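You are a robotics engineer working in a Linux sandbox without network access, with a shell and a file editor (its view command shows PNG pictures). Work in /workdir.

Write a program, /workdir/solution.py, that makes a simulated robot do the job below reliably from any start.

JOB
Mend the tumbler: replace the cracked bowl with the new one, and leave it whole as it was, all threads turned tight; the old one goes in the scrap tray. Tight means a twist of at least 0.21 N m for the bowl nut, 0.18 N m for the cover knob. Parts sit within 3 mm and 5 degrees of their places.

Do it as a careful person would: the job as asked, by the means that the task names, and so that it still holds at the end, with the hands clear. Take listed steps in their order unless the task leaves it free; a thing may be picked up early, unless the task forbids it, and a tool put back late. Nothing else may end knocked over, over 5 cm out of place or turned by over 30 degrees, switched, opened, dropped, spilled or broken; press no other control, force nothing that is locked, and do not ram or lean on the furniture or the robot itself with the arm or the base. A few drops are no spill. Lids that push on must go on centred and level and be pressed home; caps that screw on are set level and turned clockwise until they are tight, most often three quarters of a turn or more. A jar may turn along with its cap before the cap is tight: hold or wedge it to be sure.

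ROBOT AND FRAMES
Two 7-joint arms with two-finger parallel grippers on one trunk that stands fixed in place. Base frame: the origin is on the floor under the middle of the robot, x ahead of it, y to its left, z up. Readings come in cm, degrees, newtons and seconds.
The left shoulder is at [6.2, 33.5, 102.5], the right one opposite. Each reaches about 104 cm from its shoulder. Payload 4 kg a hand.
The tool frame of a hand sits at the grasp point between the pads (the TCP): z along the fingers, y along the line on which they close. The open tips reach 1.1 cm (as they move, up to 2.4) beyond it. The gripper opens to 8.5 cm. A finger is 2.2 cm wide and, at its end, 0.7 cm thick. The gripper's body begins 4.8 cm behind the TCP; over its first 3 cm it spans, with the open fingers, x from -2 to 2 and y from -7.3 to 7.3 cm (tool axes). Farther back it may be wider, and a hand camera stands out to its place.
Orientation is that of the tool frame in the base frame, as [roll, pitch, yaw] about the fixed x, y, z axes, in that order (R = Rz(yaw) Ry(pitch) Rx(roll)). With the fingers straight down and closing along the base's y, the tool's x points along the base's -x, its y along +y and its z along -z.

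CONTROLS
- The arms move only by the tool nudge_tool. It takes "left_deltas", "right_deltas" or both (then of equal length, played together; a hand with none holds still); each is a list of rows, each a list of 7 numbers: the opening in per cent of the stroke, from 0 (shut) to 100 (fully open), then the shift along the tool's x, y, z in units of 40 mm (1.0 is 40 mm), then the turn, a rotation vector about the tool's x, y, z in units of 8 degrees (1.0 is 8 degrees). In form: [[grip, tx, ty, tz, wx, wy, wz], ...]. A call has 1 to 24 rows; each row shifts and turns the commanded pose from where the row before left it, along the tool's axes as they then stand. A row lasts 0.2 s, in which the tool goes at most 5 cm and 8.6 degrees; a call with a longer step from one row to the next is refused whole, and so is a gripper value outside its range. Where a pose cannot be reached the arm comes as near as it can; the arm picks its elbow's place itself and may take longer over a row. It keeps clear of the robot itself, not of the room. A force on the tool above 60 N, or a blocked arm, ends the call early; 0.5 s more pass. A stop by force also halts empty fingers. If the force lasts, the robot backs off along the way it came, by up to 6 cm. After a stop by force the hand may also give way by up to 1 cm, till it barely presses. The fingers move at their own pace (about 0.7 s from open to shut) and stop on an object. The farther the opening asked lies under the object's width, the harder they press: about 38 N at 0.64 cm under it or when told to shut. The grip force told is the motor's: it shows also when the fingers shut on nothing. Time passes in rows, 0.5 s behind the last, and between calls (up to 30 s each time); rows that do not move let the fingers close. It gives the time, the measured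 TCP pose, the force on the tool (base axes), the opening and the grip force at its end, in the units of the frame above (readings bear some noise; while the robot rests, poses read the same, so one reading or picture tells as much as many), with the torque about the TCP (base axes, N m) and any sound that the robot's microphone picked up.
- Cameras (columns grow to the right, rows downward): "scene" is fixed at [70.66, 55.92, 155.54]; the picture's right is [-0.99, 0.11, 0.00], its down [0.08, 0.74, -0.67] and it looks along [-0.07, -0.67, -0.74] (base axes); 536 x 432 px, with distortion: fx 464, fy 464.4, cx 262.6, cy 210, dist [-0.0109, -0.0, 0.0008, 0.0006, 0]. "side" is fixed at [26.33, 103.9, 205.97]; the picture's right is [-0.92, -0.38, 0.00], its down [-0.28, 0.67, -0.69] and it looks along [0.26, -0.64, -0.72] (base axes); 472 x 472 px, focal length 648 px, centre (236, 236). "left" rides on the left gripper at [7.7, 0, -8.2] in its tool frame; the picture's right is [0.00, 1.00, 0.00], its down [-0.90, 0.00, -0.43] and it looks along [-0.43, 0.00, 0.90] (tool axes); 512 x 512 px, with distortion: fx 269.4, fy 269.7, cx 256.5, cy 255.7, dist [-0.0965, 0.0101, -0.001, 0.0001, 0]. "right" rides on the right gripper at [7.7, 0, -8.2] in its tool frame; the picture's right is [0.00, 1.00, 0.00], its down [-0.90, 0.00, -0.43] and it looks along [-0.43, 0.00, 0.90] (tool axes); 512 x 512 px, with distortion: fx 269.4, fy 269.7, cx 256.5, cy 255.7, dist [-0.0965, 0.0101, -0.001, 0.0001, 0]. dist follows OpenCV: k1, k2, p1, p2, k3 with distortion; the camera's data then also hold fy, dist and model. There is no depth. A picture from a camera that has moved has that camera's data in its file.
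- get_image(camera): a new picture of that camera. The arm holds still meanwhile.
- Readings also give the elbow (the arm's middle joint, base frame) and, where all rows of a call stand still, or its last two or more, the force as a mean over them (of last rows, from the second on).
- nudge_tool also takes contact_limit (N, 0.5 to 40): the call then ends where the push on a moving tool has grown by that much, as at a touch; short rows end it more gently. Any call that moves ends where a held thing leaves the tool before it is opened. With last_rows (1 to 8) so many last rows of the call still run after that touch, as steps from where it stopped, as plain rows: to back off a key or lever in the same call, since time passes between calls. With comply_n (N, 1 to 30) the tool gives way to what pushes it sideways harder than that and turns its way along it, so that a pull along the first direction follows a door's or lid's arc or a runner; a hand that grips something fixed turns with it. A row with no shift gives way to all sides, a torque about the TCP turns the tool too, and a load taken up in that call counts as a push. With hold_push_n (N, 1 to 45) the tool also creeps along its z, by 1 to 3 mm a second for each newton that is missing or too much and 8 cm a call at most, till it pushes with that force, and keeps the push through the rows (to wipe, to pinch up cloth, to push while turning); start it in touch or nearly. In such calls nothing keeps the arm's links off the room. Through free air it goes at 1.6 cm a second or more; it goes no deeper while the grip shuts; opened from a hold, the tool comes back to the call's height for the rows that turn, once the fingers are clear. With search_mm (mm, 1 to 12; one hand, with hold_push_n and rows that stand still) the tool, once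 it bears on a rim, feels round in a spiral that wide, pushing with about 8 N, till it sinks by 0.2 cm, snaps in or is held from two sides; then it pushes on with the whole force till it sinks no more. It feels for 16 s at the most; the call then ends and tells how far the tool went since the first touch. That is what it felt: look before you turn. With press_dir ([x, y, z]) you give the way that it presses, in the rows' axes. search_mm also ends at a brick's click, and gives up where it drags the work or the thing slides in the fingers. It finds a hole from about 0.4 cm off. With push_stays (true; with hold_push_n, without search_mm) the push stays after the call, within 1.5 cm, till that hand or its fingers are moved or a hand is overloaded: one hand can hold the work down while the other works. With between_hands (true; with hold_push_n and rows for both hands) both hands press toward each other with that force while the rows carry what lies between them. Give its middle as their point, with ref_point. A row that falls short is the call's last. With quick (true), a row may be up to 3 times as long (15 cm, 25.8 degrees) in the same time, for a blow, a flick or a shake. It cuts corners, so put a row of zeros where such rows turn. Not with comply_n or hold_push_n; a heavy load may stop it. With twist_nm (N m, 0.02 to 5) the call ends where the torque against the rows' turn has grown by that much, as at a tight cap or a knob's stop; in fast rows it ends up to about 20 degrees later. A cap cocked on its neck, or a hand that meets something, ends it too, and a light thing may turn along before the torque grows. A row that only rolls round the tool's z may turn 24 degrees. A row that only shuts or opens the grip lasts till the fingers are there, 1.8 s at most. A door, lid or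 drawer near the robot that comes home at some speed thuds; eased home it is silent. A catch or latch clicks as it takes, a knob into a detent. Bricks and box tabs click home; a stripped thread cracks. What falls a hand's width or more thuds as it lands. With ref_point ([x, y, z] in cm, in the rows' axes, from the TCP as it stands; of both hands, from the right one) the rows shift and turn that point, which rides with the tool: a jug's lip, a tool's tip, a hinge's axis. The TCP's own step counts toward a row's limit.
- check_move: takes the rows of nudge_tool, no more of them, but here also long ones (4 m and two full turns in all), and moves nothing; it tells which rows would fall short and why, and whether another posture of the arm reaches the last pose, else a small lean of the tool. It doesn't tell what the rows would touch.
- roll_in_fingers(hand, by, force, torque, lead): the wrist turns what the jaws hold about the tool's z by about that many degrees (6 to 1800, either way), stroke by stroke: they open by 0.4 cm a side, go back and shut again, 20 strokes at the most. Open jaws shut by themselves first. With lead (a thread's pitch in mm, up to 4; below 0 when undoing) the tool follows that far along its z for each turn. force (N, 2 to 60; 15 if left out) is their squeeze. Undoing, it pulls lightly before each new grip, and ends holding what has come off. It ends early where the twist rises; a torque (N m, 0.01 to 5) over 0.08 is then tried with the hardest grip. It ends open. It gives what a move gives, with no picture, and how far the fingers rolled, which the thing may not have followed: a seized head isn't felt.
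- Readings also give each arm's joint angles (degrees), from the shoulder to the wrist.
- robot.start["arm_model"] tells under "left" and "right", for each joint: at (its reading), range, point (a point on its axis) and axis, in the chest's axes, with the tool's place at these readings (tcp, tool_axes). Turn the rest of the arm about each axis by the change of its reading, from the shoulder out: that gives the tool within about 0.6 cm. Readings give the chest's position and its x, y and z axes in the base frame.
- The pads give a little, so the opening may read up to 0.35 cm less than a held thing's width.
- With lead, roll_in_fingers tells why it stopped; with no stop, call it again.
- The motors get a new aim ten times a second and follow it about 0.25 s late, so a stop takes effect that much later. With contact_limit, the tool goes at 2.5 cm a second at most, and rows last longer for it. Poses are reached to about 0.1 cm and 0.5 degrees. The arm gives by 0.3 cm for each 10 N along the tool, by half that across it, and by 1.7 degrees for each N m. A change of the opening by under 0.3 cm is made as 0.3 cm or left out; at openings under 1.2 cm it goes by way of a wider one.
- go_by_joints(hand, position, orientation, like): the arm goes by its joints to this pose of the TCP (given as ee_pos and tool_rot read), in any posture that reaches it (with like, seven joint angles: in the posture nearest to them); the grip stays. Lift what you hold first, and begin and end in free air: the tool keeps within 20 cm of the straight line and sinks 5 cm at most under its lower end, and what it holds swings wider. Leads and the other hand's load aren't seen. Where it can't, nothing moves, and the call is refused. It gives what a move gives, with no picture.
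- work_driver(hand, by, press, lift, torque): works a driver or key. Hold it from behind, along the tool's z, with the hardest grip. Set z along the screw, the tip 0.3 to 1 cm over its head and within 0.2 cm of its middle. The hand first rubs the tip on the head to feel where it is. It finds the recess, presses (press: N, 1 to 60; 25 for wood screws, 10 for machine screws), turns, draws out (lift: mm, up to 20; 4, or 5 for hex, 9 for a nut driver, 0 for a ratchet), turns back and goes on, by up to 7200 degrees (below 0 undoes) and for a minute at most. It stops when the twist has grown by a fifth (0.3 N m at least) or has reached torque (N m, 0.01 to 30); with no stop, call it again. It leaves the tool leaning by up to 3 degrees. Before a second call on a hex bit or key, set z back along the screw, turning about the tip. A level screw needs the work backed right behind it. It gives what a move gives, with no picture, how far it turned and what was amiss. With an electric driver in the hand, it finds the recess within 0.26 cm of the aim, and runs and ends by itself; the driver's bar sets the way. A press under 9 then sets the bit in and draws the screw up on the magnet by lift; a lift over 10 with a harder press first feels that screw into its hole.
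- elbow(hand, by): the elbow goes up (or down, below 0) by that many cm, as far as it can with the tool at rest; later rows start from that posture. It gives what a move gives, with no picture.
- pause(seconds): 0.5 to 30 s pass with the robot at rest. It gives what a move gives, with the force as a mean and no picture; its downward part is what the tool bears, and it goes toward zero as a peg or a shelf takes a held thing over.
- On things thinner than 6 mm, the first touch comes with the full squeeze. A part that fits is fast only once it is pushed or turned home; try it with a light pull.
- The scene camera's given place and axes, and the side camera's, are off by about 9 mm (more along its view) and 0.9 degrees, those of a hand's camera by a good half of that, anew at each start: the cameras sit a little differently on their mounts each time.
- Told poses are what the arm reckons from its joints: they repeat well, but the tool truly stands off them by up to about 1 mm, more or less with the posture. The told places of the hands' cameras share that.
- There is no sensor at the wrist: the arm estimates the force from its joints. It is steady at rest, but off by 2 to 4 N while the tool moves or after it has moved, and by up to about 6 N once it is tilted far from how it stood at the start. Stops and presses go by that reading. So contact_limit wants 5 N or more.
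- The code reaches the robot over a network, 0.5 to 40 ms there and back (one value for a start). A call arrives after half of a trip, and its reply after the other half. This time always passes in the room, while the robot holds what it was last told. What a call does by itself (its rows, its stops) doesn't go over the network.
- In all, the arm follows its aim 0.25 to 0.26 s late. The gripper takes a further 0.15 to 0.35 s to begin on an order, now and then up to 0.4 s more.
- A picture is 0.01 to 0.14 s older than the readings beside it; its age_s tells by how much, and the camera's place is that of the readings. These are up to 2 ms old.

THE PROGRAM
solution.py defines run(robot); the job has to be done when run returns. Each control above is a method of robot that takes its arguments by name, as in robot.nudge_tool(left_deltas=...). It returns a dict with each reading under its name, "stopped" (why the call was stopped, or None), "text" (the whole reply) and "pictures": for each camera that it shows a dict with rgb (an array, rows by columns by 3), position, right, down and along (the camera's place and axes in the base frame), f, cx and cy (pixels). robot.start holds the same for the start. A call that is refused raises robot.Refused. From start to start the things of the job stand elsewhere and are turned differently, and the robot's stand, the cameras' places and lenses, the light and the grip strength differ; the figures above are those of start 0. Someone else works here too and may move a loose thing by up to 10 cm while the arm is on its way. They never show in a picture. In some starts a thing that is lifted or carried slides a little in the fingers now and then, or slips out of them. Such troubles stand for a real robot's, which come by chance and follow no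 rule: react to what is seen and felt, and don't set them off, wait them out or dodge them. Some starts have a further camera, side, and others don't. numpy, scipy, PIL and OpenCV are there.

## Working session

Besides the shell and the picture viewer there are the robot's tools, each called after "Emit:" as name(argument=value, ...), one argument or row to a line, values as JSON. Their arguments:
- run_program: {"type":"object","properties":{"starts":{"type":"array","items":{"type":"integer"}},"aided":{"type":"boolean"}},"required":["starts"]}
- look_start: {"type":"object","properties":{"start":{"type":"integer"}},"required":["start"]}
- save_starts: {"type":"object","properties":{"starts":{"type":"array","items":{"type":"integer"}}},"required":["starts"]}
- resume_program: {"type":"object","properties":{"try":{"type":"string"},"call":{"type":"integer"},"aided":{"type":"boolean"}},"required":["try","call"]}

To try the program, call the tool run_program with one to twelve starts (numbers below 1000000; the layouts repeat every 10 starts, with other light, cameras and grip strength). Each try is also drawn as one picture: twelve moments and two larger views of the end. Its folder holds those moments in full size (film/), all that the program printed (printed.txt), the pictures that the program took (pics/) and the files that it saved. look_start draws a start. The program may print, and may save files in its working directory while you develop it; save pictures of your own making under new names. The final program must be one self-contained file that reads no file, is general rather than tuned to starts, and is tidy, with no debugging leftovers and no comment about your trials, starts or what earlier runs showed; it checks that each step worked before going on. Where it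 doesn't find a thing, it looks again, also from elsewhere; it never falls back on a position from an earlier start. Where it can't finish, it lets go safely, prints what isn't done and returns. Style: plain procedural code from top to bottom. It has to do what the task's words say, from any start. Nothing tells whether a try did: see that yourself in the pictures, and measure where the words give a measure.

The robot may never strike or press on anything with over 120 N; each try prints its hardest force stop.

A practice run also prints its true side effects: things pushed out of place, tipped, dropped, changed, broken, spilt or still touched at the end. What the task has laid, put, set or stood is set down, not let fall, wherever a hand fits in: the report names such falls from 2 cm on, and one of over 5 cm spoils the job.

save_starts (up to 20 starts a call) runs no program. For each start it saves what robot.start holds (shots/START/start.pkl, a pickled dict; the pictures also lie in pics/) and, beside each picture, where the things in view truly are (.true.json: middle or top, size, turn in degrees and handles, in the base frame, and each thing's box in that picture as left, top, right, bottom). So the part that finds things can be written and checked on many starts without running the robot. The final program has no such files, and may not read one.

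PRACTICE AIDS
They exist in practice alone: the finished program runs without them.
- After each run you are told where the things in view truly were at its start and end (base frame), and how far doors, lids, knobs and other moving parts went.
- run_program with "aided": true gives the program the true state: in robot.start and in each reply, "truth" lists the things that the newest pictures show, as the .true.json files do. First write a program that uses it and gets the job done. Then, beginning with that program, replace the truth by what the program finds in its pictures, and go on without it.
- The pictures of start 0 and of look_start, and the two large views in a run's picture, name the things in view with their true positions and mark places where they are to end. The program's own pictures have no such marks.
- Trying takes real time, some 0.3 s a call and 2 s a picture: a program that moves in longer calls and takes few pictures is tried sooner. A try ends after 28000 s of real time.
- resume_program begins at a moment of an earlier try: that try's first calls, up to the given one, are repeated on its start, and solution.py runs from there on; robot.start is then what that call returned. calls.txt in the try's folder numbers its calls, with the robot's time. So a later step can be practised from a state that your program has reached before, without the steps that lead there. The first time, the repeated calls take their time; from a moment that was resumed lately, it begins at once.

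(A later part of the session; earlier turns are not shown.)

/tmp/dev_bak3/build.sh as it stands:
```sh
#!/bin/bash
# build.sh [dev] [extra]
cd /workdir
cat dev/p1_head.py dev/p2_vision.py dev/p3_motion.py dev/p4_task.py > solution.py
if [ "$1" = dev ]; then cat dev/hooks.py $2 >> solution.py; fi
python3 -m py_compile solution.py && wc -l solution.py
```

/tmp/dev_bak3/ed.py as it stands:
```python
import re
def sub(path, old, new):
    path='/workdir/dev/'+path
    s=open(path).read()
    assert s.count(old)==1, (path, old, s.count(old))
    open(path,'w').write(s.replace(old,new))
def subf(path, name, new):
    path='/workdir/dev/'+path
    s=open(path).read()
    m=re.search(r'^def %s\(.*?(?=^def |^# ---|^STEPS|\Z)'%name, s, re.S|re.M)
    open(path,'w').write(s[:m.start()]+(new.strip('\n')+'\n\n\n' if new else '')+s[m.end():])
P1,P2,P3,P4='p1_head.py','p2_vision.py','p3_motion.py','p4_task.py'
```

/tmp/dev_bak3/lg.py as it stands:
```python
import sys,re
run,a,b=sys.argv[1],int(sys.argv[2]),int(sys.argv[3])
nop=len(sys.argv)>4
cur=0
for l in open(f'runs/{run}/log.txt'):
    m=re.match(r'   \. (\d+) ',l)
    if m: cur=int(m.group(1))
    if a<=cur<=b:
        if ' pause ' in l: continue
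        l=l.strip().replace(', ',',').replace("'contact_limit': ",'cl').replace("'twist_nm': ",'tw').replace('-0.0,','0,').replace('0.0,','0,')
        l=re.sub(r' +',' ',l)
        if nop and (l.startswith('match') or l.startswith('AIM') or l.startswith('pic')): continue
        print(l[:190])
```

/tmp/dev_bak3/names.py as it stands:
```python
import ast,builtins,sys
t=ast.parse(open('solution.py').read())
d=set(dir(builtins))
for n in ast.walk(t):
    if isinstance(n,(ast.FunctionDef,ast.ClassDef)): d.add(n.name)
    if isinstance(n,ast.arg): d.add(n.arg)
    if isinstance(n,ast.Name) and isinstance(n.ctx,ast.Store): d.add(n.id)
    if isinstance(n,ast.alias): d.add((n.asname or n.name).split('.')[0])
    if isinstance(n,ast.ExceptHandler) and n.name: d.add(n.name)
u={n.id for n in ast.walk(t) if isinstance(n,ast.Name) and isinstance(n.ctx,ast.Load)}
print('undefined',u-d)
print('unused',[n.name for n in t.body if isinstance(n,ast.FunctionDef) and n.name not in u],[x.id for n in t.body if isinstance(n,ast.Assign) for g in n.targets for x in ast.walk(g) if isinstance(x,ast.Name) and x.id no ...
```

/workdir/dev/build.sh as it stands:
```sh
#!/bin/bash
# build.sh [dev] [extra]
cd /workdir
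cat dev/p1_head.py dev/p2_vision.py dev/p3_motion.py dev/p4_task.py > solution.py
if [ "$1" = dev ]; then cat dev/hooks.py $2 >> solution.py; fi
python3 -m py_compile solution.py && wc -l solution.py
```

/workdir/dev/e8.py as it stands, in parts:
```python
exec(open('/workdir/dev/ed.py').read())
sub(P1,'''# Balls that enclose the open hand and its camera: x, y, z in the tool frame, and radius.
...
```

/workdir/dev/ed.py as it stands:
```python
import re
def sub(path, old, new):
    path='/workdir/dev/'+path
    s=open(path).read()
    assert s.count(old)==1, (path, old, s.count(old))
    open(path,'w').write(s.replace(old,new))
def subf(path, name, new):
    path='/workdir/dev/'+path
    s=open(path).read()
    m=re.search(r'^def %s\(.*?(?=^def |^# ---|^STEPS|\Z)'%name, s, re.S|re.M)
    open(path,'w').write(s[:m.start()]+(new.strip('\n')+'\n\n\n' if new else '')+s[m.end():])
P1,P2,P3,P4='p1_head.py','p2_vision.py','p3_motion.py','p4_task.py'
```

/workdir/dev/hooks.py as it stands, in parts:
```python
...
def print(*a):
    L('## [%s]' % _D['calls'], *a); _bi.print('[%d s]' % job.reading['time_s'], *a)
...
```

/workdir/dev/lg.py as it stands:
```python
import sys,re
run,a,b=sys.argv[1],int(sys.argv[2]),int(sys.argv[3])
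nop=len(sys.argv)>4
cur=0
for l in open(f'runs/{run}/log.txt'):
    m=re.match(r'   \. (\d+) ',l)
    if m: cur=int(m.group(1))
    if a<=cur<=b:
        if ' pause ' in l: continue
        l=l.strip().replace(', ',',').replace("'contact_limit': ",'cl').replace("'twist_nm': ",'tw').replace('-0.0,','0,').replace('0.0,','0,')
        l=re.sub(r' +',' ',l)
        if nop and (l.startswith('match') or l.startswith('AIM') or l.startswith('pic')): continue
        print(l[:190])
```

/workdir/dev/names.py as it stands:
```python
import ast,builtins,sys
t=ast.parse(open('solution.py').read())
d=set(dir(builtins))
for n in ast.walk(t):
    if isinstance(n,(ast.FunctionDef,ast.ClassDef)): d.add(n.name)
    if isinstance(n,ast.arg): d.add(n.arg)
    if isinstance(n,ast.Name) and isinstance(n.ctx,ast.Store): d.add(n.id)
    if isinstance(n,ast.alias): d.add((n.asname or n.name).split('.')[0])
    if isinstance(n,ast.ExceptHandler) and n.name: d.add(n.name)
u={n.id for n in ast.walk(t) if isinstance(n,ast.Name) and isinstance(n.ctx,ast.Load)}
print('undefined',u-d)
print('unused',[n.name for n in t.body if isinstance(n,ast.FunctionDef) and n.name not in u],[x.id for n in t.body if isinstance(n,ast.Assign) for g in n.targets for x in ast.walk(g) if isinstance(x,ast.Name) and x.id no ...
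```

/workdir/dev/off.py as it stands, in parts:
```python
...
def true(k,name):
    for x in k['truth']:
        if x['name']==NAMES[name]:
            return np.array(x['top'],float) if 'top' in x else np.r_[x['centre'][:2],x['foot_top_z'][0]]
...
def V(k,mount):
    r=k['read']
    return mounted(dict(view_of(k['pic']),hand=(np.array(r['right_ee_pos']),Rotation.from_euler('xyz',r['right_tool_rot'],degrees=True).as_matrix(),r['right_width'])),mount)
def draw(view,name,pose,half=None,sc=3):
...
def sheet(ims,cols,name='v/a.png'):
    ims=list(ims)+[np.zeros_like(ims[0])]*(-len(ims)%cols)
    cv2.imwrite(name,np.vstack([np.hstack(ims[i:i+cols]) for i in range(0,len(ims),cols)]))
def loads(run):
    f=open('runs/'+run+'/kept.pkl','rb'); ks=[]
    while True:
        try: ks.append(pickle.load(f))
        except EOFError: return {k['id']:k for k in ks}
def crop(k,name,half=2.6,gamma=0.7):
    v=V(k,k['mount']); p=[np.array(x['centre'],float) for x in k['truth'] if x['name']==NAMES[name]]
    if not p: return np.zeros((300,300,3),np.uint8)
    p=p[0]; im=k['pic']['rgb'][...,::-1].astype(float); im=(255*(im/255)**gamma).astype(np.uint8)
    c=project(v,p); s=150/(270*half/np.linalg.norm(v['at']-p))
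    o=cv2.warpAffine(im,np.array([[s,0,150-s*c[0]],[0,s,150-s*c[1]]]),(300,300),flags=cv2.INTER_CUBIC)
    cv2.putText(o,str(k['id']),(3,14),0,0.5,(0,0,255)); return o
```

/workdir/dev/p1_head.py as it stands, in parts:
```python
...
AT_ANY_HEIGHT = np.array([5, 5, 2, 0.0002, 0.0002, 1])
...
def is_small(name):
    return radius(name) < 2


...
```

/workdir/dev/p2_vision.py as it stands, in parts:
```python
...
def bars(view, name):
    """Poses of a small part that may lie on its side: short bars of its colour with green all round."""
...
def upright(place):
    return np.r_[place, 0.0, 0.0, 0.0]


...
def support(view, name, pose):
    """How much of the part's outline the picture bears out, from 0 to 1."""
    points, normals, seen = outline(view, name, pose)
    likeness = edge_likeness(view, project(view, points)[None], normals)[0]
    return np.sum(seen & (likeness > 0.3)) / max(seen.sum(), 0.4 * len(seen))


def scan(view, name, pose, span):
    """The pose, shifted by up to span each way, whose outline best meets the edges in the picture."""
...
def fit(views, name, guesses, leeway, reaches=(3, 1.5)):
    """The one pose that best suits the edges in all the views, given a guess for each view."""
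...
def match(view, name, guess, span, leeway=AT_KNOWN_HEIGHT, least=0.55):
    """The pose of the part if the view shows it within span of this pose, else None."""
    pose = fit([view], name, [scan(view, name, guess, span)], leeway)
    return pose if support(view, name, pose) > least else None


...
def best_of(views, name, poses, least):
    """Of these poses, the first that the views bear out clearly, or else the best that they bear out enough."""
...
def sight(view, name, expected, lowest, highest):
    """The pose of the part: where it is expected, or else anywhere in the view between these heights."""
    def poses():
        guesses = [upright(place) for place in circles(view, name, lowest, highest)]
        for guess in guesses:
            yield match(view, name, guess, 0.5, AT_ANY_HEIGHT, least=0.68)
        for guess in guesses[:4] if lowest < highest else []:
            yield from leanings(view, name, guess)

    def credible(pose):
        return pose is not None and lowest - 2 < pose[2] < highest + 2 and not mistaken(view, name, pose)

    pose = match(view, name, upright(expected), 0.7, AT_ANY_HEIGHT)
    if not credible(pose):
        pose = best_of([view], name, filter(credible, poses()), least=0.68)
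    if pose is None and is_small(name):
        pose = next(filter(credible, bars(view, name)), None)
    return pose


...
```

```bash
cd /workdir && python3 dev/lg.py 021_start43 92 122 x | cut -c1-140; cat > /tmp/a.py <<'E'
exec(open('dev/off.py').read())
K=loads('021_start43'); sheet([crop(K[i],'knob',3.2) for i in (15,16,17,18,19,20,21,22,23,24,25,26)],4)
E
python3 /tmp/a.py
```

```text
. 92 n x7 g20 [-0.98,0,-0.21,0,53.0,0.0] t218 p[55.99,-63.35,85.92] r[-179.6,-65.1,-31.3] F[2.0,-2.8,-1.2] T0.56 w2.95
. 93 n x17 g20 [-7.39,0,3.45,0,0,0.0] {cl6} t222 p[56.01,-63.32,77.82] r[-179.7,-65.0,-31.2] F[1.9,-2.8,-0.7] T0.62 w2.95
. 94 n x13 g20 [-2.81,0,1.31,0,0,0.0] {cl6} t225 p[56.01,-63.37,75.99] r[180,-65.6,-30.9] F[0.4,-3.5,0.1] T0.68 w2.95 STOP stopped in row 11
LOWER knob onto 74.06 above -0.23
. 95 n x1 g55 [0,0,0,0,0,0.0] t226 p[56.02,-63.36,76.01] r[179.8,-65.1,-30.7] F[0.3,-2.4,-1.5] T0.53 w4.72
. 96 n x4 g55 [9.17,0,-4.16,0,0,0.0] t227 p[56.02,-63.36,86.04] r[179.8,-65.0,-30.7] F[1.0,-3.0,-0.9] T0.55 w4.72
. 97 n x10 g55 [-4.68,3.18,-2.9,22.81,-62.81,-35.39] t230 p[49.57,-65.17,86.1] r[-179.6,0.3,9.4] F[-0.7,-0.8,-0.1] T0.03 w4.72
SIGHT knob pic 16 [ 56.54 -63.32 75.09 0. 0. 0.66] sup 0.67 err [0.54 0.08 1.09] ttilt 180.0
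. 99 n x5 g55 [6.62,-2.67,0,0,0,39.66] t232 p[56.58,-63.37,85.99] r[179.7,0.6,-30.9] F[-0.5,-1.2,-1.3] T0.16 w4.72
. 100 n x10 g55 [0,0,4.55,0,0,0.0] {cl6} t234 p[56.6,-63.3,81.42] r[179.7,0.5,-30.6] F[0.4,-1.5,-0.5] T0.08 w4.72
TRI knob None true [ 56. -63.4 74. ] ttilt 180.0 axis [ 69.833 -11.206] base [ 69.8 -11.2 74. 0. ]
. 102 n x2 g55 [0,0,-4.55,0,0,0.0] t236 p[56.63,-63.3,85.91] r[179.8,0.5,-30.6] F[-0.4,0.1,-1.2] T0.15 w4.72
. 103 n x6 g55 [-6.4,3.31,-15.45,7.81,24.18,-35.21] t238 p[46.7,-64.37,100.02] r[179.9,-24.5,5.3] F[1.1,-2.1,-2.2] T0.33 w4.72
SIGHT knob pic 18 [ 55.5 -63.42 78.96 -0. -0. 3.6 ] sup 0.83 err [-0.5 -0.02 4.96] ttilt 180.0
. 105 n x5 g55 [-2.27,0.39,13.78,0.79,-24.99,-3.54] t239 p[48.1,-64.7,85.92] r[-179.5,0.4,8.7] F[-0.1,-0.4,-0.1] T0.19 w4.72
SIGHT knob pic 19 [ 56.2 -63.08 78.43 0. -0. 4.14] sup 0.63 err [0.2 0.32 4.43] ttilt 180.0
. 107 n x5 g55 [7.8,-2.46,0,0,0,39.35] t241 p[56.33,-63.08,85.91] r[179.9,0.6,-30.8] F[1.2,-2.3,-0.1] T0.07 w4.72
. 108 n x3 g55 [0,0,1.08,0,0,0.0] {cl6} t242 p[56.29,-63.14,84.89] r[180,0.5,-30.6] F[-0.7,-0.3,-0.2] T0.19 w4.72
TRI knob None true [ 56. -63.4 74. ] ttilt 180.0 axis [ 69.833 -11.206] base [ 69.8 -11.2 74. 0. ]
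. 110 n x1 g55 [0,0,-1.08,0,0,0.0] t243 p[56.26,-63.12,85.92] r[180,0.5,-30.6] F[-0.3,-1.8,-2.6] T0.02 w4.72
. 111 n x6 g55 [-3.73,0.74,-14.85,8.56,24.01,-38.63] t245 p[49.71,-62.67,100.02] r[179.9,-24.8,9.0] F[1.2,-1.0,-0.8] T0.02 w4.72
SIGHT knob pic 21 [ 55.99 -63.31 74.15 -0. 0. 3.55] sup 0.91 err [-0.01 0.09 0.15] ttilt 180.0
. 113 n x5 g55 [-4.93,1.8,13.06,0.09,-25.0,-0.42] t246 p[48.6,-64.65,86.02] r[-179.8,0.5,9.2] F[-0.4,-1.7,-0.8] T0.13 w4.72
SIGHT knob pic 22 [ 55.95 -63.34 73.74 0. -0. 3.75] sup 0.87 err [-0.05 0.06 -0.26] ttilt 180.0
. 115 n x6 g55 [7.08,-2.13,0,0,0,40.05] t248 p[56.08,-63.38,85.9] r[-180,0.6,-31.0] F[-0.3,-0.1,-0.4] T0.08 w4.72
. 116 n x11 g55 [0,0,5.45,0,0,0.0] {cl6} t251 p[55.98,-63.35,80.38] r[-180,0.6,-30.8] F[-1.4,-1.6,-0.1] T0.15 w4.72
TRI knob None true [ 53.7 -67.9 74. ] ttilt 180.0 axis [ 69.833 -11.206] base [ 69.8 -11.2 74. 0. ]
. 118 n x2 g55 [0,0,-5.45,0,0,0.0] t252 p[56.02,-63.38,85.92] r[-180,0.5,-30.8] F[0,-0.7,-1.7] T0.01 w4.72
. 119 n x7 g55 [9.69,-2.3,-12.2,10,23.64,-45.1] t255 p[63.87,-63.04,99.81] r[-179.7,-24.9,14.9] F[0.2,-1.6,-1.8] T0.22 w4.72
SIGHT knob pic 24 [ 54.77 -68.23 75.66 0. 0. 1.69] sup 0.74 err [1.47 0.57 1.66] ttilt 180.0
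. 121 n x8 g55 [-19.97,2.98,9.28,-2.28,-24.93,10.29] t260 p[47.3,-68.84,85.85] r[-179.9,0.2,4.5] F[-0.6,-0.5,0.2] T0.06 w4.72
SIGHT knob pic 25 [ 54.11 -68.42 74.65 0. -0. 2.31] sup 0.70 err [0.81 0.38 0.65] ttilt 180.0
```

View /workdir/v/a.png

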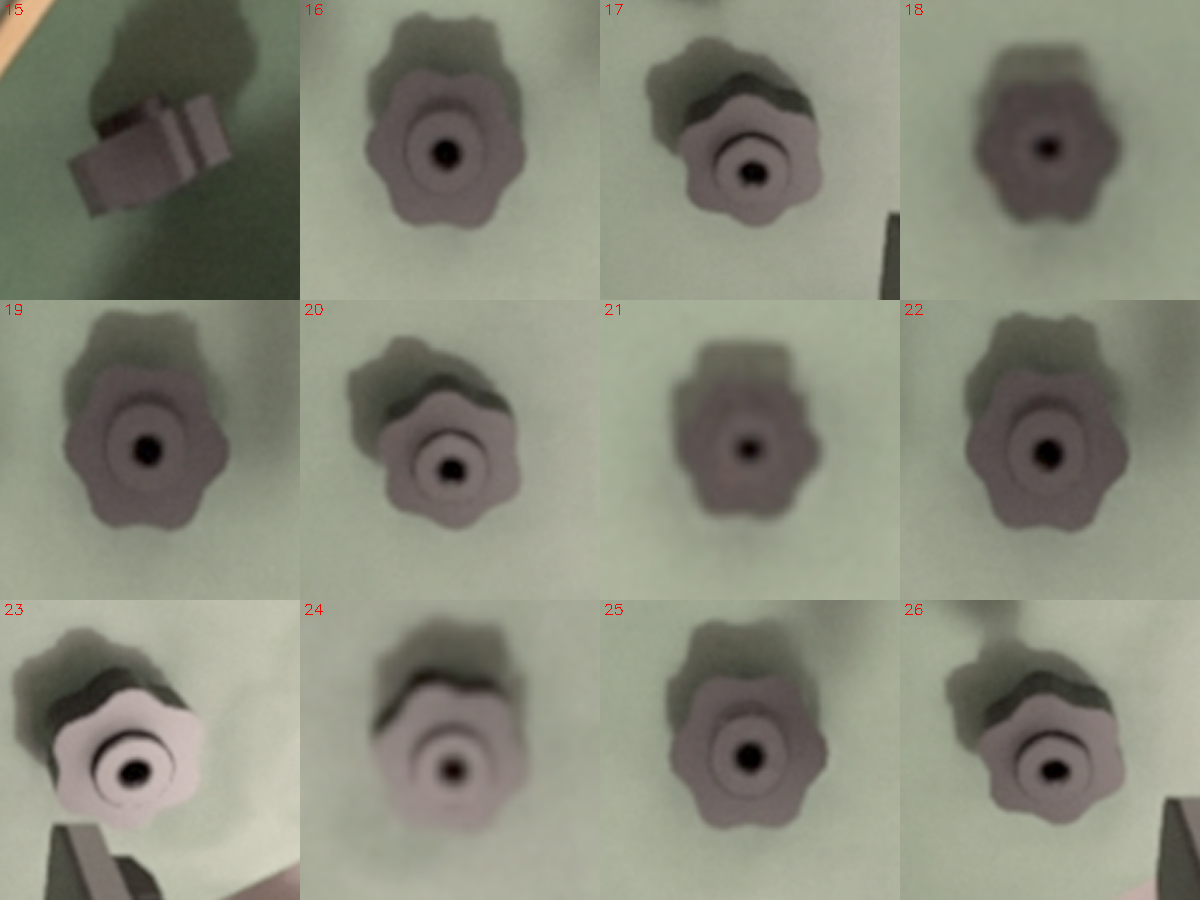

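```bash
cd /workdir && grep -n "match knob pic 1[689]\|match knob pic 2[2456]" runs/021_start43/log.txt | cut -c1-170; cat > /tmp/a.py <<'E'
exec(open('dev/off.py').read())
K=loads('021_start43'); ims=[]
for i in (16,19,25):
    k=K[i]; v=V(k,k['mount']); p=true(k,'knob')
    for dz in (0,-0.3):
        g=upright(p+[0,0,dz]); s=scan(v,'knob',g,0.7); f=fit([v],'knob',[s],AT_ANY_HEIGHT); f2=fit([v],'knob',[s],AT_ANY_HEIGHT,reaches=(1.5,1.5))
        print(i,dz,(s-g).round(2),'%.2f'%support(v,'knob',s),(f-g).round(2),'%.2f'%support(v,'knob',f),(f2-g).round(2),'%.2f'%support(v,'knob',f2))
        ims+=[draw(v,'knob',s,50),draw(v,'knob',f,50)]
sheet(ims,4)
E
python3 /tmp/a.py
```

```text
134:    match knob pic 16 near [ 57.   -64.    74.06] -> [ 56.537 -63.317  75.087   0.      0.      0.661] sup 0.67 err [0.54 0.08 1.09] ttilt 180.0
144:    match knob pic 18 near [ 57.   -64.    74.06] -> [ 55.5   -63.419  78.958  -0.     -0.      3.598] sup 0.83 err [-0.5  -0.02  4.96] ttilt 180.0
148:    match knob pic 19 near [ 55.5  -63.42  78.96] -> [ 56.205 -63.082  78.435   0.     -0.      4.136] sup 0.63 err [0.2  0.32 4.43] ttilt 180.0
161:    match knob pic 22 near [ 55.99 -63.31  74.15] -> [ 55.952 -63.343  73.741   0.     -0.      3.749] sup 0.87 err [-0.05  0.06 -0.26] ttilt 180.0
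173:    match knob pic 24 near [ 57.   -64.    74.06] -> None true [ 53.3 -68.8  74. ] ttilt 180.0
174:    match knob pic 24 near [ 54.6  -68.4   74.06] -> [ 54.767 -68.23   75.662   0.      0.      1.685] sup 0.74 err [1.47 0.57 1.66] ttilt 180.0
179:    match knob pic 25 near [ 54.77 -68.23  75.66] -> [ 54.113 -68.421  74.649   0.     -0.      2.308] sup 0.70 err [0.81 0.38 0.65] ttilt 180.0
186:    match knob pic 26 near [ 54.11 -68.42  74.65] -> [ 53.816 -69.109  74.649   0.      0.      3.725] sup 0.81 err [ 0.52 -0.31  0.65] ttilt 180.0
16 0 [0.   0.09 0.   0.   0.   3.14] 0.89 [-0.02  0.07 -0.23 -0.    0.    3.72] 0.93 [-0.02  0.07 -0.23 -0.    0.    3.73] 0.93
16 -0.3 [0.   0.09 0.   0.   0.   4.19] 0.87 [-0.02  0.07  0.08 -0.    0.    3.72] 0.94 [-0.02  0.07  0.07 -0.    0.    3.72] 0.93
19 0 [0.   0.09 0.   0.   0.   4.19] 0.83 [-0.    0.07 -0.25 -0.    0.    3.71] 0.91 [-0.    0.07 -0.25 -0.    0.    3.71] 0.91
19 -0.3 [0.   0.09 0.   0.   0.   4.19] 0.91 [-0.    0.07  0.05 -0.    0.    3.71] 0.91 [-0.    0.07  0.05 -0.    0.    3.71] 0.91
25 0 [-0.09  0.09  0.    0.    0.    4.19] 0.86 [-0.05  0.04 -0.25  0.    0.    3.72] 0.93 [-0.05  0.04 -0.26  0.    0.    3.72] 0.93
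25 -0.3 [-0.09  0.09  0.    0.    0.    4.19] 0.85 [-0.05  0.04  0.05  0.    0.    3.72] 0.93 [-0.05  0.04  0.04  0.    0.    3.71] 0.91
```

View /workdir/v/a.png

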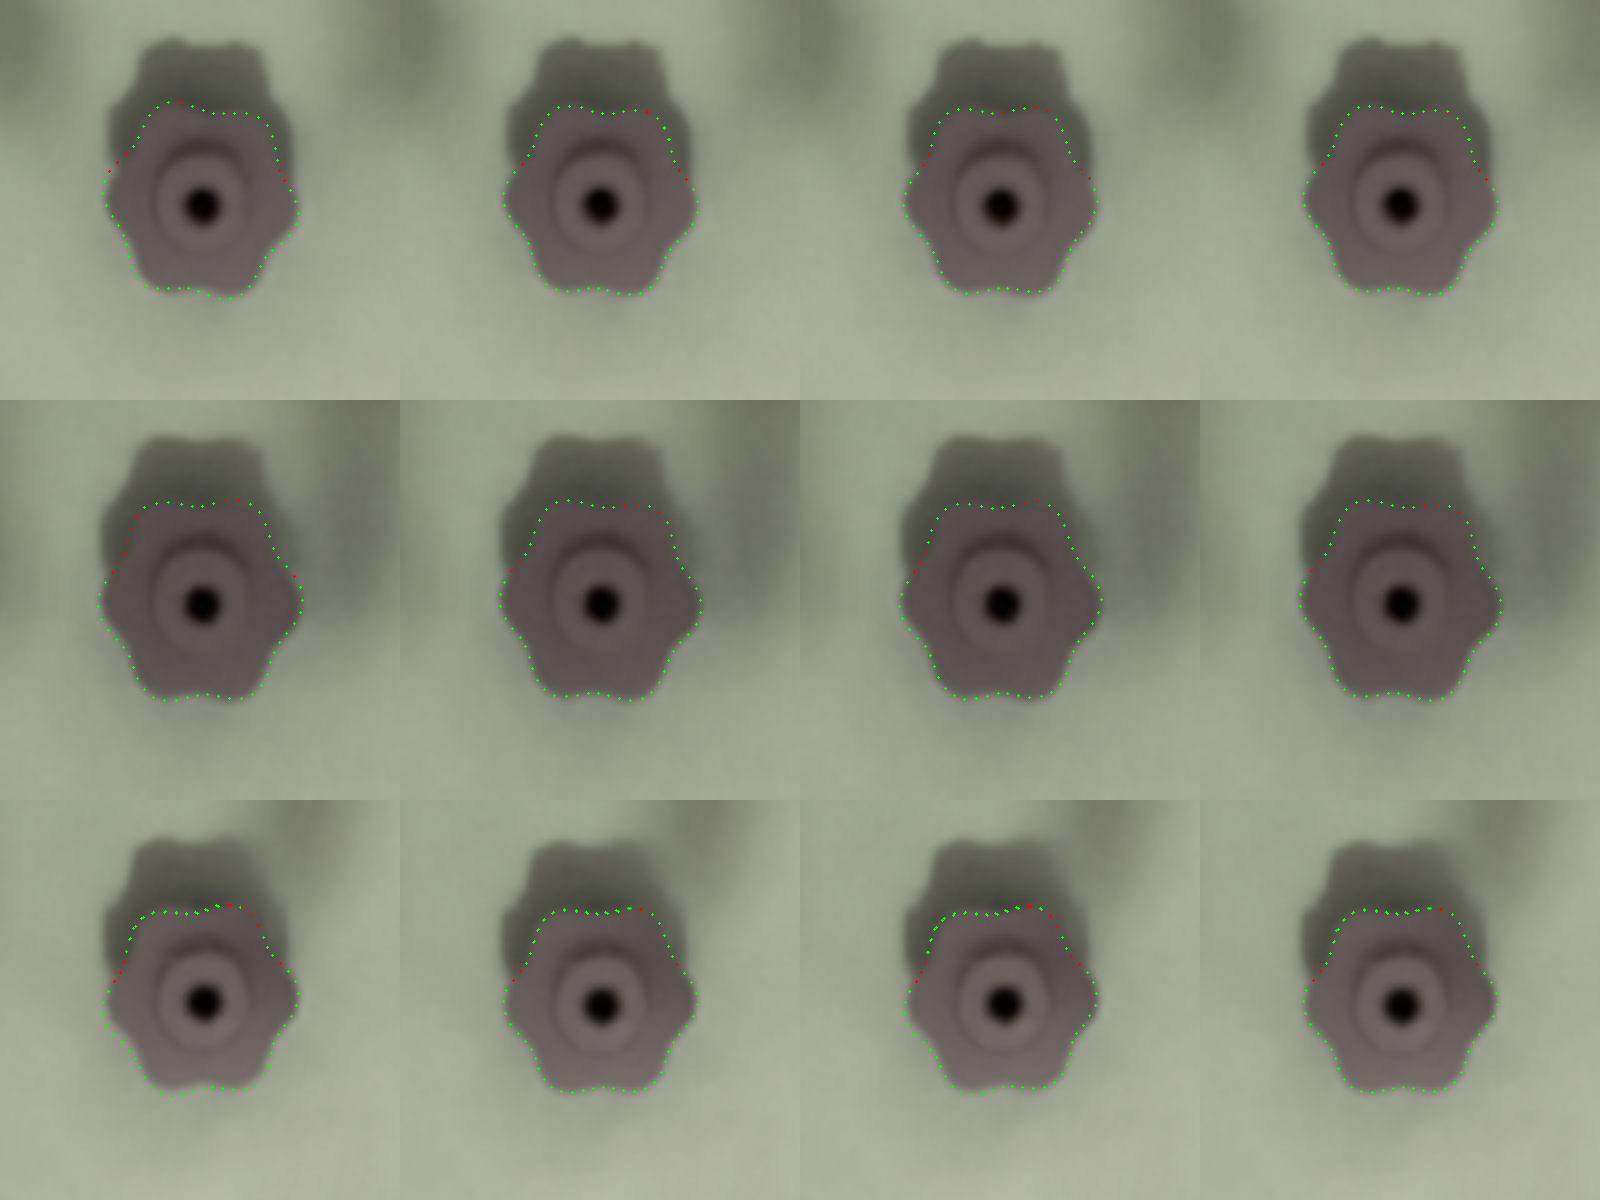

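```bash
cd /workdir && cat > /tmp/e.py <<'E'
exec(open('dev/ed.py').read())
sub(P2,'''    pose = match(view, name, upright(expected), 0.7, AT_ANY_HEIGHT)
    if not credible(pose):
        pose = best_of([view], name, filter(credible, poses()), least=0.68)
    if pose is None and is_small(name):
        pose = next(filter(credible, bars(view, name)), None)
    return pose
''','''    near = match(view, name, upright(expected), 1.5 if is_small(name) else 0.7, AT_ANY_HEIGHT)
    borne = support(view, name, near) if credible(near) else 0
    better = None if borne > 0.8 else best_of([view], name, filter(credible, poses()), least=max(0.68, borne + 0.1))
    return next(filter(credible, chain([better, near], bars(view, name) if is_small(name) else [])), None)
''')
E
python3 /tmp/e.py; cat > /tmp/a.py <<'E'
exec(open('dev/off.py').read())
ims=[]
for run in ('021_start41','021_start42','021_start44'):
    K=loads(run); ids=[i for i,k in K.items() if k['step']=='put_on cover' and k['tag'].endswith('examine') and any(x['name']=='tumbler cover' and x['tilt']>90 for x in k['truth'])]
    i=ids[0]; ims+=[cv2.resize(K[j]['pic']['rgb'][...,::-1],(450,450)) for j in (i-1,i)]
    s=[j for j,k in K.items() if 'survey' in k['tag']][-1]; ims.append(cv2.resize(K[s]['pic']['rgb'][60:330,120:390,::-1],(450,450),interpolation=cv2.INTER_CUBIC))
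    print([x for x in K[i]['truth'] if x['name']=='tumbler cover'])
sheet(ims,3)
E
python3 /tmp/a.py | cut -c1-170; grep -h "TRI cover\|SIGHT cover" runs/021_start4[124]/log.txt | grep ttilt | cut -c1-130 | awk 'NR%4==1'
```

```text
[{'name': 'tumbler cover', 'centre': [68.6, -32.5, 76.7], 'size': [15.6, 15.6, 3.6], 'yaw': 3.0, 'tilt': 180, 'foot_top_z': [74.9, 78.5]}]
[{'name': 'tumbler cover', 'centre': [75.5, -26.7, 75.8], 'size': [15.6, 15.6, 3.6], 'yaw': -117.0, 'tilt': 180, 'foot_top_z': [74.0, 77.6]}]
[{'name': 'tumbler cover', 'centre': [70.6, -28.6, 76.9], 'size': [15.6, 15.6, 3.6], 'yaw': 143.0, 'tilt': 173, 'foot_top_z': [73.9, 79.8]}]
  SIGHT cover pic 65 [ 68.59 -31.71  76.91  -0.12   0.69   0.  ] sup 0.81 err [-0.01  0.79  2.01] ttilt 180.0
  SIGHT cover pic 71 [ 68.66 -32.43  77.04  -0.     0.     0.  ] sup 1.00 err [0.06 0.07 2.14] ttilt 180.0
  TRI cover [ 68.595 -32.538  77.227  -0.031  -0.058   0.   ] sup 0.84 0.74 err [-0.   -0.04  2.33] ttilt 180.0 axis [ 65.949 -14.
  SIGHT cover pic 85 [ 68.84 -32.47  77.07  -0.01  -0.     0.  ] sup 0.85 err [0.24 0.03 2.17] ttilt 180.0
  SIGHT cover pic 91 [ 68.58 -32.42  77.07   0.     0.     0.  ] sup 1.00 err [-0.02  0.08  2.17] ttilt 180.0
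  TRI cover [ 68.647 -32.489  77.038  -0.001   0.002   0.   ] sup 0.99 0.80 err [0.05 0.01 2.14] ttilt 180.0 axis [ 65.949 -14.861
  TRI cover [ 75.547 -26.651  76.13    0.018  -0.004   0.   ] sup 1.00 0.85 err [0.05 0.05 2.13] ttilt 180.0 axis [ 66.414 -14.569
  SIGHT cover pic 66 None true [ 75.5 -26.7  74. ] ttilt 180.0
  TRI cover [ 75.534 -26.657  76.105   0.007  -0.02    0.   ] sup 1.00 0.87 err [0.03 0.04 2.1 ] ttilt 180.0 axis [ 66.414 -14.569
  SIGHT cover pic 76 None true [ 75.5 -26.7  74. ] ttilt 180.0
  TRI cover [ 75.509 -26.673  76.138  -0.002  -0.007   0.   ] sup 1.00 0.85 err [0.01 0.03 2.14] ttilt 180.0 axis [ 66.414 -14.569
  SIGHT cover pic 86 [ 75.5  -26.81  75.73  -0.    -0.     0.  ] sup 1.00 err [-0.   -0.11  1.73] ttilt 180.0
  TRI cover [ 75.524 -26.647  76.141   0.01   -0.018   0.   ] sup 1.00 0.85 err [0.02 0.05 2.14] ttilt 180.0 axis [ 66.414 -14.569
  SIGHT cover pic 98 None true [ 75.5 -26.7  74. ] ttilt 180.0
  TRI cover [ 75.521 -26.671  76.131   0.003  -0.013   0.   ] sup 1.00 0.85 err [0.02 0.03 2.13] ttilt 180.0 axis [ 66.414 -14.569
  SIGHT cover pic 108 [ 75.67 -26.98  74.24  -0.     0.     0.  ] sup 0.81 err [ 0.17 -0.28  0.24] ttilt 180.0
  TRI cover [ 70.636 -28.551  77.353  -0.112   0.057   0.   ] sup 0.84 0.80 err [0.04 0.05 3.45] ttilt 173.0 axis [62.079 -6.506] 
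  SIGHT cover pic 93 [ 70.49 -28.39  76.93  -0.     0.     0.  ] sup 0.86 err [-0.11  0.21  3.03] ttilt 173.0
  SIGHT cover pic 99 [ 70.74 -28.57  77.31   0.     0.     0.  ] sup 1.00 err [0.14 0.03 3.41] ttilt 173.0
  TRI cover [ 70.63  -28.56   77.328  -0.112   0.055   0.   ] sup 0.87 0.80 err [0.03 0.04 3.43] ttilt 173.0 axis [62.079 -6.506] 
  SIGHT cover pic 113 [ 70.62 -28.5   77.33  -0.11   0.06   0.  ] sup 0.84 err [0.02 0.1  3.43] ttilt 173.0
```

View /workdir/v/a.png

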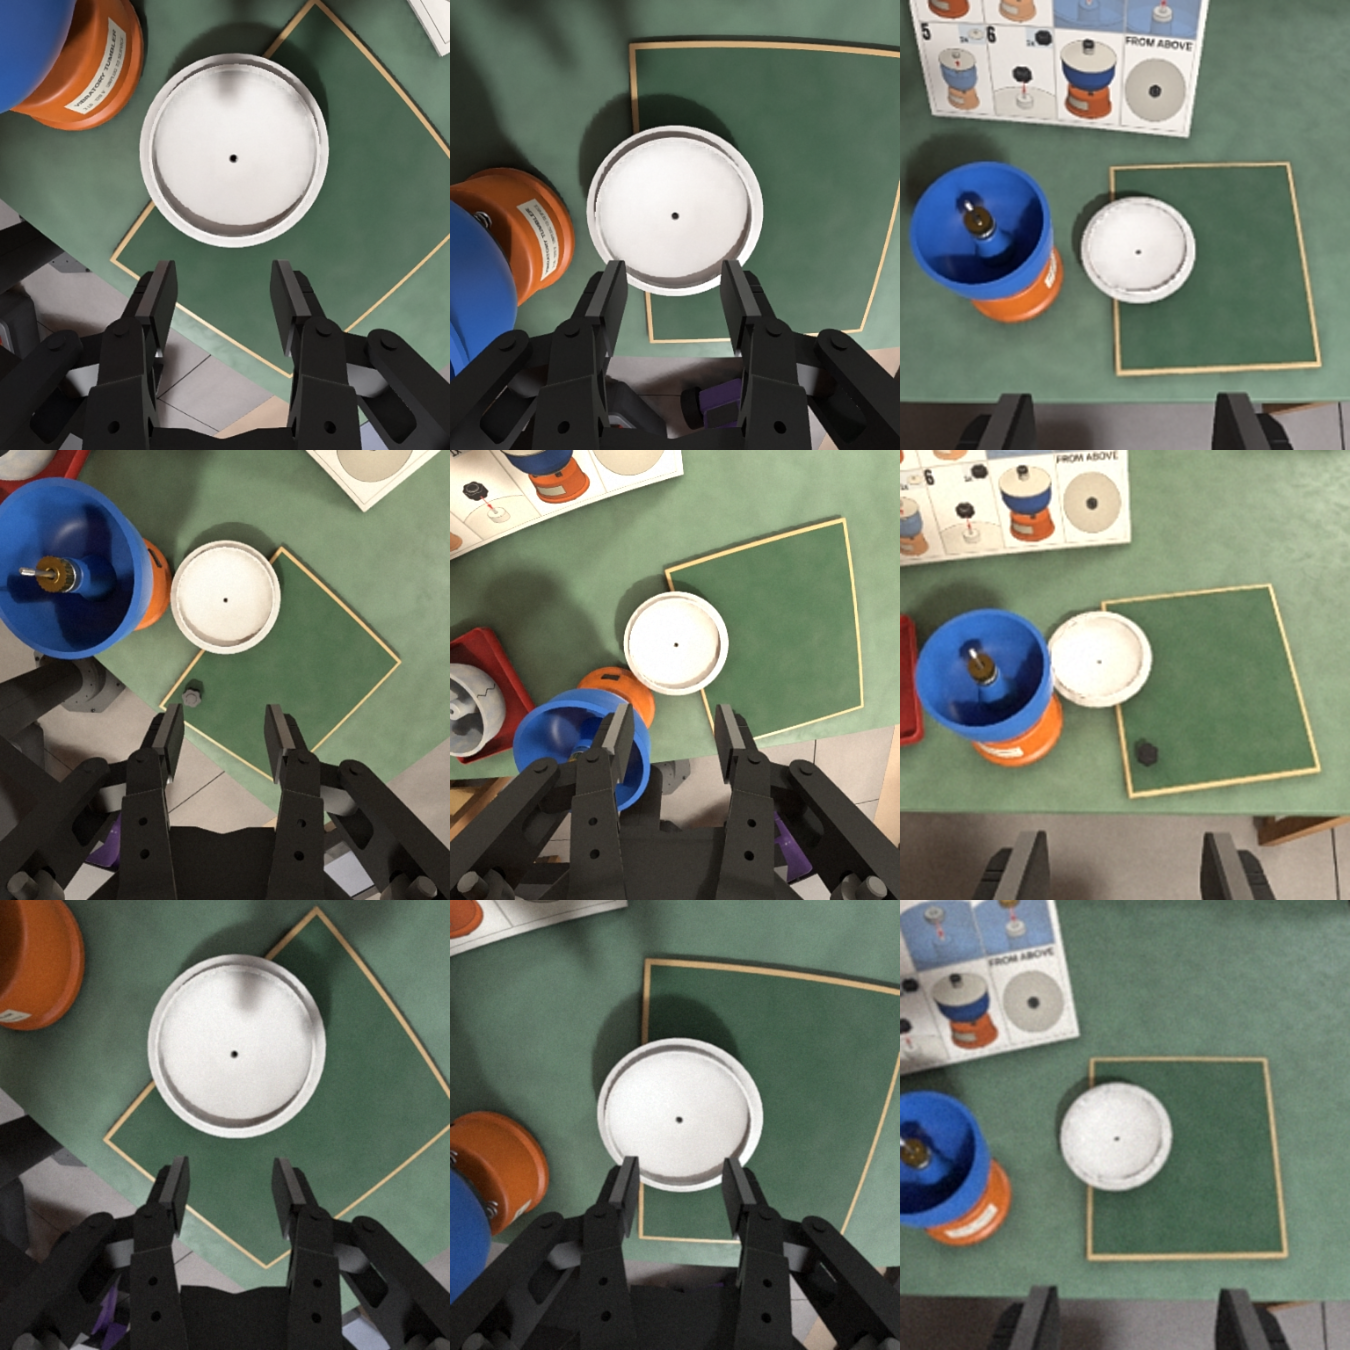

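```bash
cd /workdir && dev/build.sh dev && python3 dev/names.py; python3 dev/t18.py 013_start39 2>&1 | tail -3
```

```text
1389 solution.py
undefined set()
unused [] []
old bowl 4 mean [-0.   -0.01  0.01  0.75  0.92] max [0.05 0.11 0.06 1.03 0.96] minsup 0.88
new bowl 4 mean [ 0.01 -0.02 -0.    0.51  0.93] max [0.05 0.07 0.04 0.67 0.94] minsup 0.91
['21/22', '4/69', '2/68', '64/65', '68/67', '23/24'] 9.45385316
```

Emit:
run_program(
  starts=[45,46,47,48,49,50,51,52],
  aided=true,
)

```text
start 45: the program ran to its end; ended at 892 s after 456 calls; force stops 0; side effects: none; picture: runs/022_start45/film.png
truly, at the start (base frame, cm): vibratory tumbler base middle [68.0, -18.4, 84.3], turned -88.0 degrees; new bowl middle [65.5, -57.7, 78.4], turned 103.0 degrees; tumbler cover middle [68.0, -18.4, 91.7], turned -88.0 degrees; cover knob middle [68.0, -18.4, 94.4], turned -88.0 degrees; cracked bowl middle [68.0, -18.4, 87.0], turned -88.0 degrees; scrap tray top [75.5, 11.7, 74.4], turned -86.0 degrees; scrap tray middle [75.5, 11.7, 75.3], turned -86.0 degrees
truly, at the end (base frame, cm): vibratory tumbler base middle [68.0, -18.4, 84.3], turned -88.0 degrees; new bowl middle [68.1, -18.4, 87.0], turned 137.0 degrees; spacer washer middle [68.1, -18.5, 89.5], turned -89.0 degrees; tumbler cover middle [68.1, -18.4, 91.7], turned -88.0 degrees; bowl nut middle [68.0, -18.4, 90.7], turned -33.0 degrees; cover knob middle [68.0, -18.4, 94.4], turned -59.0 degrees; cracked bowl middle [75.8, 11.6, 77.9], turned -68.0 degrees; scrap tray top [75.5, 11.7, 74.4], turned -86.0 degrees; tumbler parts board middle [73.5, -47.2, 74.4], turned -91.0 degrees
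[686 s] The nut is tight: 0.25 N m.
[866 s] The knob is tight: 0.35 N m.
[886 s] The tumbler is mended and the cracked bowl is in the tray.

start 46: the program ran to its end; ended at 887 s after 435 calls; force stops 0; side effects: none; picture: runs/022_start46/film.png
truly, at the start (base frame, cm): vibratory tumbler base middle [68.3, -15.9, 84.3], turned -68.0 degrees; new bowl middle [63.3, -49.5, 78.4], turned 43.0 degrees; tumbler cover middle [68.3, -15.9, 91.7], turned -68.0 degrees; cover knob middle [68.3, -15.9, 94.4], turned -68.0 degrees; cracked bowl middle [68.3, -15.9, 87.0], turned -68.0 degrees; scrap tray top [72.9, 10.3, 74.4], turned -115.0 degrees
truly, at the end (base frame, cm): vibratory tumbler base middle [68.3, -15.9, 84.3], turned -68.0 degrees; new bowl middle [68.3, -15.8, 87.0], turned 74.0 degrees; spacer washer middle [68.4, -15.8, 89.5], turned -67.0 degrees; tumbler cover middle [68.3, -15.9, 91.7], turned -68.0 degrees; bowl nut middle [68.3, -15.9, 90.7], turned -12.0 degrees; cover knob middle [68.3, -15.9, 94.4], turned -47.0 degrees; cracked bowl middle [72.8, 10.8, 77.9], turned -49.0 degrees; scrap tray top [72.9, 10.3, 74.4], turned -115.0 degrees; tumbler parts board middle [72.7, -47.5, 74.4], turned -84.0 degrees
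[675 s] The nut is tight: 0.31 N m.
[862 s] The knob is tight: 0.30 N m.
[881 s] The tumbler is mended and the cracked bowl is in the tray.

start 47: the program ran to its end; ended at 903 s after 448 calls; force stops 0; side effects: none; picture: runs/022_start47/film.png
truly, at the start (base frame, cm): vibratory tumbler base middle [61.5, -4.3, 84.3], turned -107.0 degrees; new bowl middle [63.0, -42.3, 78.4], turned -53.0 degrees; tumbler cover middle [61.5, -4.3, 91.7], turned -107.0 degrees; cover knob middle [61.5, -4.3, 94.4], turned -107.0 degrees; cracked bowl middle [61.5, -4.3, 87.0], turned -107.0 degrees; scrap tray top [63.5, 20.8, 74.4], turned -73.0 degrees; scrap tray middle [63.5, 20.8, 75.3], turned -73.0 degrees
truly, at the end (base frame, cm): vibratory tumbler base middle [61.5, -4.3, 84.3], turned -107.0 degrees; new bowl middle [61.6, -4.2, 87.0], turned -16.0 degrees; spacer washer middle [61.5, -4.3, 89.5], turned -107.0 degrees; tumbler cover middle [61.5, -4.2, 91.7], turned -107.0 degrees; bowl nut middle [61.5, -4.3, 90.7], turned -51.0 degrees; cover knob middle [61.5, -4.3, 94.4], turned -83.0 degrees; cracked bowl middle [63.5, 21.0, 77.9], turned -91.0 degrees; scrap tray top [63.5, 20.8, 74.4], turned -73.0 degrees; tumbler parts board middle [67.0, -33.9, 74.4], turned -89.0 degrees
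[686 s] The nut is tight: 0.32 N m.
[876 s] The knob is tight: 0.39 N m.
[897 s] The tumbler is mended and the cracked bowl is in the tray.

start 48: the program ran to its end; ended at 924 s after 460 calls; force stops 0; side effects: none; picture: runs/022_start48/film.png
truly, at the start (base frame, cm): vibratory tumbler base middle [69.5, -13.2, 84.3], turned -88.0 degrees; new bowl middle [74.2, -36.9, 78.4], turned 132.0 degrees; tumbler cover middle [69.5, -13.2, 91.7], turned -88.0 degrees; cover knob middle [69.5, -13.2, 94.4], turned -88.0 degrees; cracked bowl middle [69.5, -13.2, 87.0], turned -88.0 degrees; scrap tray top [71.5, 10.7, 74.4], turned -83.0 degrees
truly, at the end (base frame, cm): vibratory tumbler base middle [69.5, -13.2, 84.3], turned -88.0 degrees; new bowl middle [69.6, -13.2, 87.0], turned 152.0 degrees; spacer washer middle [69.5, -13.2, 89.5], turned -88.0 degrees; tumbler cover middle [69.6, -13.2, 91.7], turned -88.0 degrees; bowl nut middle [69.5, -13.2, 90.7], turned -30.0 degrees; cover knob middle [69.5, -13.2, 94.4], turned -68.0 degrees; cracked bowl middle [71.9, 11.0, 77.9], turned -72.0 degrees; scrap tray top [71.5, 10.7, 74.4], turned -83.0 degrees; tumbler parts board middle [72.9, -45.5, 74.4], turned -91.0 degrees
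[691 s] The nut is tight: 0.32 N m.
[897 s] The knob is tight: 0.34 N m.
[918 s] The tumbler is mended and the cracked bowl is in the tray.

start 49: the program ran to its end; ended at 870 s after 429 calls; force stops 0; side effects: none; picture: runs/022_start49/film.png
truly, at the start (base frame, cm): vibratory tumbler base middle [67.9, -15.7, 84.3], turned -123.0 degrees; new bowl middle [65.0, -52.0, 78.4], turned -141.0 degrees; tumbler cover middle [67.9, -15.7, 91.7], turned -123.0 degrees; cover knob middle [67.9, -15.7, 94.4], turned -123.0 degrees; cracked bowl middle [67.9, -15.7, 87.0], turned -123.0 degrees; scrap tray top [75.4, 8.4, 74.4], turned -94.0 degrees
truly, at the end (base frame, cm): vibratory tumbler base middle [67.9, -15.7, 84.3], turned -123.0 degrees; new bowl middle [67.8, -15.7, 87.0], turned -108.0 degrees; tumbler cover middle [68.0, -15.7, 91.7], turned -130.0 degrees; cover knob middle [67.9, -15.7, 94.4], turned -91.0 degrees; cracked bowl middle [75.5, 8.4, 77.9], turned -112.0 degrees; scrap tray top [75.4, 8.4, 74.4], turned -94.0 degrees; tumbler parts board middle [72.5, -42.1, 74.4], turned -93.0 degrees
[654 s] The nut is tight: 0.25 N m.
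[847 s] The knob is tight: 0.32 N m.
[865 s] The tumbler is mended and the cracked bowl is in the tray.

start 50: the program ran to its end; ended at 1206 s after 572 calls; force stops 0; side effects: none; picture: runs/022_start50/film.png
truly, at the start (base frame, cm): vibratory tumbler base middle [68.4, -13.6, 84.3], turned -85.0 degrees; new bowl middle [63.5, -35.1, 78.4], turned -175.0 degrees; tumbler cover middle [68.4, -13.6, 91.7], turned -85.0 degrees; cover knob middle [68.4, -13.6, 94.4], turned -85.0 degrees; cracked bowl middle [68.4, -13.6, 87.0], turned -85.0 degrees; scrap tray top [63.1, 14.2, 74.4], turned -96.0 degrees; scrap tray middle [63.1, 14.2, 75.3], turned -96.0 degrees
truly, at the end (base frame, cm): vibratory tumbler base middle [68.4, -13.6, 84.3], turned -85.0 degrees; new bowl middle [68.5, -13.7, 87.0], turned -153.0 degrees; spacer washer middle [68.5, -13.6, 89.5], turned -85.0 degrees; tumbler cover middle [68.5, -13.7, 91.7], turned -85.0 degrees; bowl nut middle [68.4, -13.6, 90.7], turned -30.0 degrees; cover knob middle [68.4, -13.6, 94.4], turned 167.0 degrees; cracked bowl middle [63.1, 14.2, 77.9], turned -61.0 degrees; scrap tray top [63.1, 14.2, 74.4], turned -96.0 degrees; tumbler parts board middle [66.6, -44.8, 74.4], turned -87.0 degrees
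[408 s] Setback: the old bowl slipped out of the fingers.
[723 s] The nut is tight: 0.33 N m.
[777 s] Setback: the knob slipped out of the fingers.
[1174 s] The knob is tight: 0.36 N m.
[1200 s] The tumbler is mended and the cracked bowl is in the tray.

start 51: the program ran to its end; ended at 926 s after 455 calls; force stops 0; side effects: none; picture: runs/022_start51/film.png
truly, at the start (base frame, cm): vibratory tumbler base middle [70.2, -12.1, 84.3], turned -34.0 degrees; new bowl middle [58.8, -52.4, 78.4], turned 60.0 degrees; tumbler cover middle [70.2, -12.1, 91.7], turned -34.0 degrees; cover knob middle [70.2, -12.1, 94.4], turned -34.0 degrees; cracked bowl middle [70.2, -12.1, 87.0], turned -34.0 degrees; scrap tray top [70.6, 15.6, 74.4], turned -86.0 degrees; scrap tray middle [70.6, 15.6, 75.3], turned -86.0 degrees
truly, at the end (base frame, cm): vibratory tumbler base middle [70.2, -12.1, 84.3], turned -34.0 degrees; new bowl middle [70.2, -12.1, 87.0], turned 97.0 degrees; spacer washer middle [70.1, -12.1, 89.5], turned -35.0 degrees; tumbler cover middle [70.2, -12.1, 91.7], turned -26.0 degrees; bowl nut middle [70.2, -12.1, 90.7], turned 25.0 degrees; cover knob middle [70.2, -12.1, 94.4], turned -3.0 degrees; cracked bowl middle [70.7, 15.3, 77.9], turned -15.0 degrees; scrap tray top [70.6, 15.6, 74.4], turned -86.0 degrees; tumbler parts board middle [68.2, -42.8, 74.4], turned -88.0 degrees
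[685 s] The nut is tight: 0.25 N m.
[901 s] The knob is tight: 0.39 N m.
[921 s] The tumbler is mended and the cracked bowl is in the tray.

start 52: the program ran to its end; ended at 900 s after 455 calls; force stops 0; side effects: none; picture: runs/022_start52/film.png
truly, at the start (base frame, cm): vibratory tumbler base middle [66.4, -14.6, 84.3], turned -105.0 degrees; new bowl middle [73.7, -40.1, 78.4], turned 81.0 degrees; tumbler cover middle [66.4, -14.6, 91.7], turned -105.0 degrees; cover knob middle [66.4, -14.6, 94.4], turned -105.0 degrees; cracked bowl middle [66.4, -14.6, 87.0], turned -105.0 degrees; scrap tray top [71.1, 11.3, 74.4], turned -77.0 degrees
truly, at the end (base frame, cm): vibratory tumbler base middle [66.4, -14.6, 84.3], turned -105.0 degrees; new bowl middle [66.4, -14.6, 87.0], turned 103.0 degrees; spacer washer middle [66.5, -14.5, 89.5], turned -105.0 degrees; tumbler cover middle [66.4, -14.6, 91.7], turned -104.0 degrees; bowl nut middle [66.4, -14.6, 90.7], turned -48.0 degrees; cover knob middle [66.4, -14.6, 94.4], turned -134.0 degrees; cracked bowl middle [71.5, 11.6, 77.9], turned -88.0 degrees; scrap tray top [71.1, 11.3, 74.4], turned -77.0 degrees; tumbler parts board middle [72.9, -42.8, 74.4], turned -81.0 degrees
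[682 s] The nut is tight: 0.28 N m.
[875 s] The knob is tight: 0.34 N m.
[895 s] The tumbler is mended and the cracked bowl is in the tray.
```

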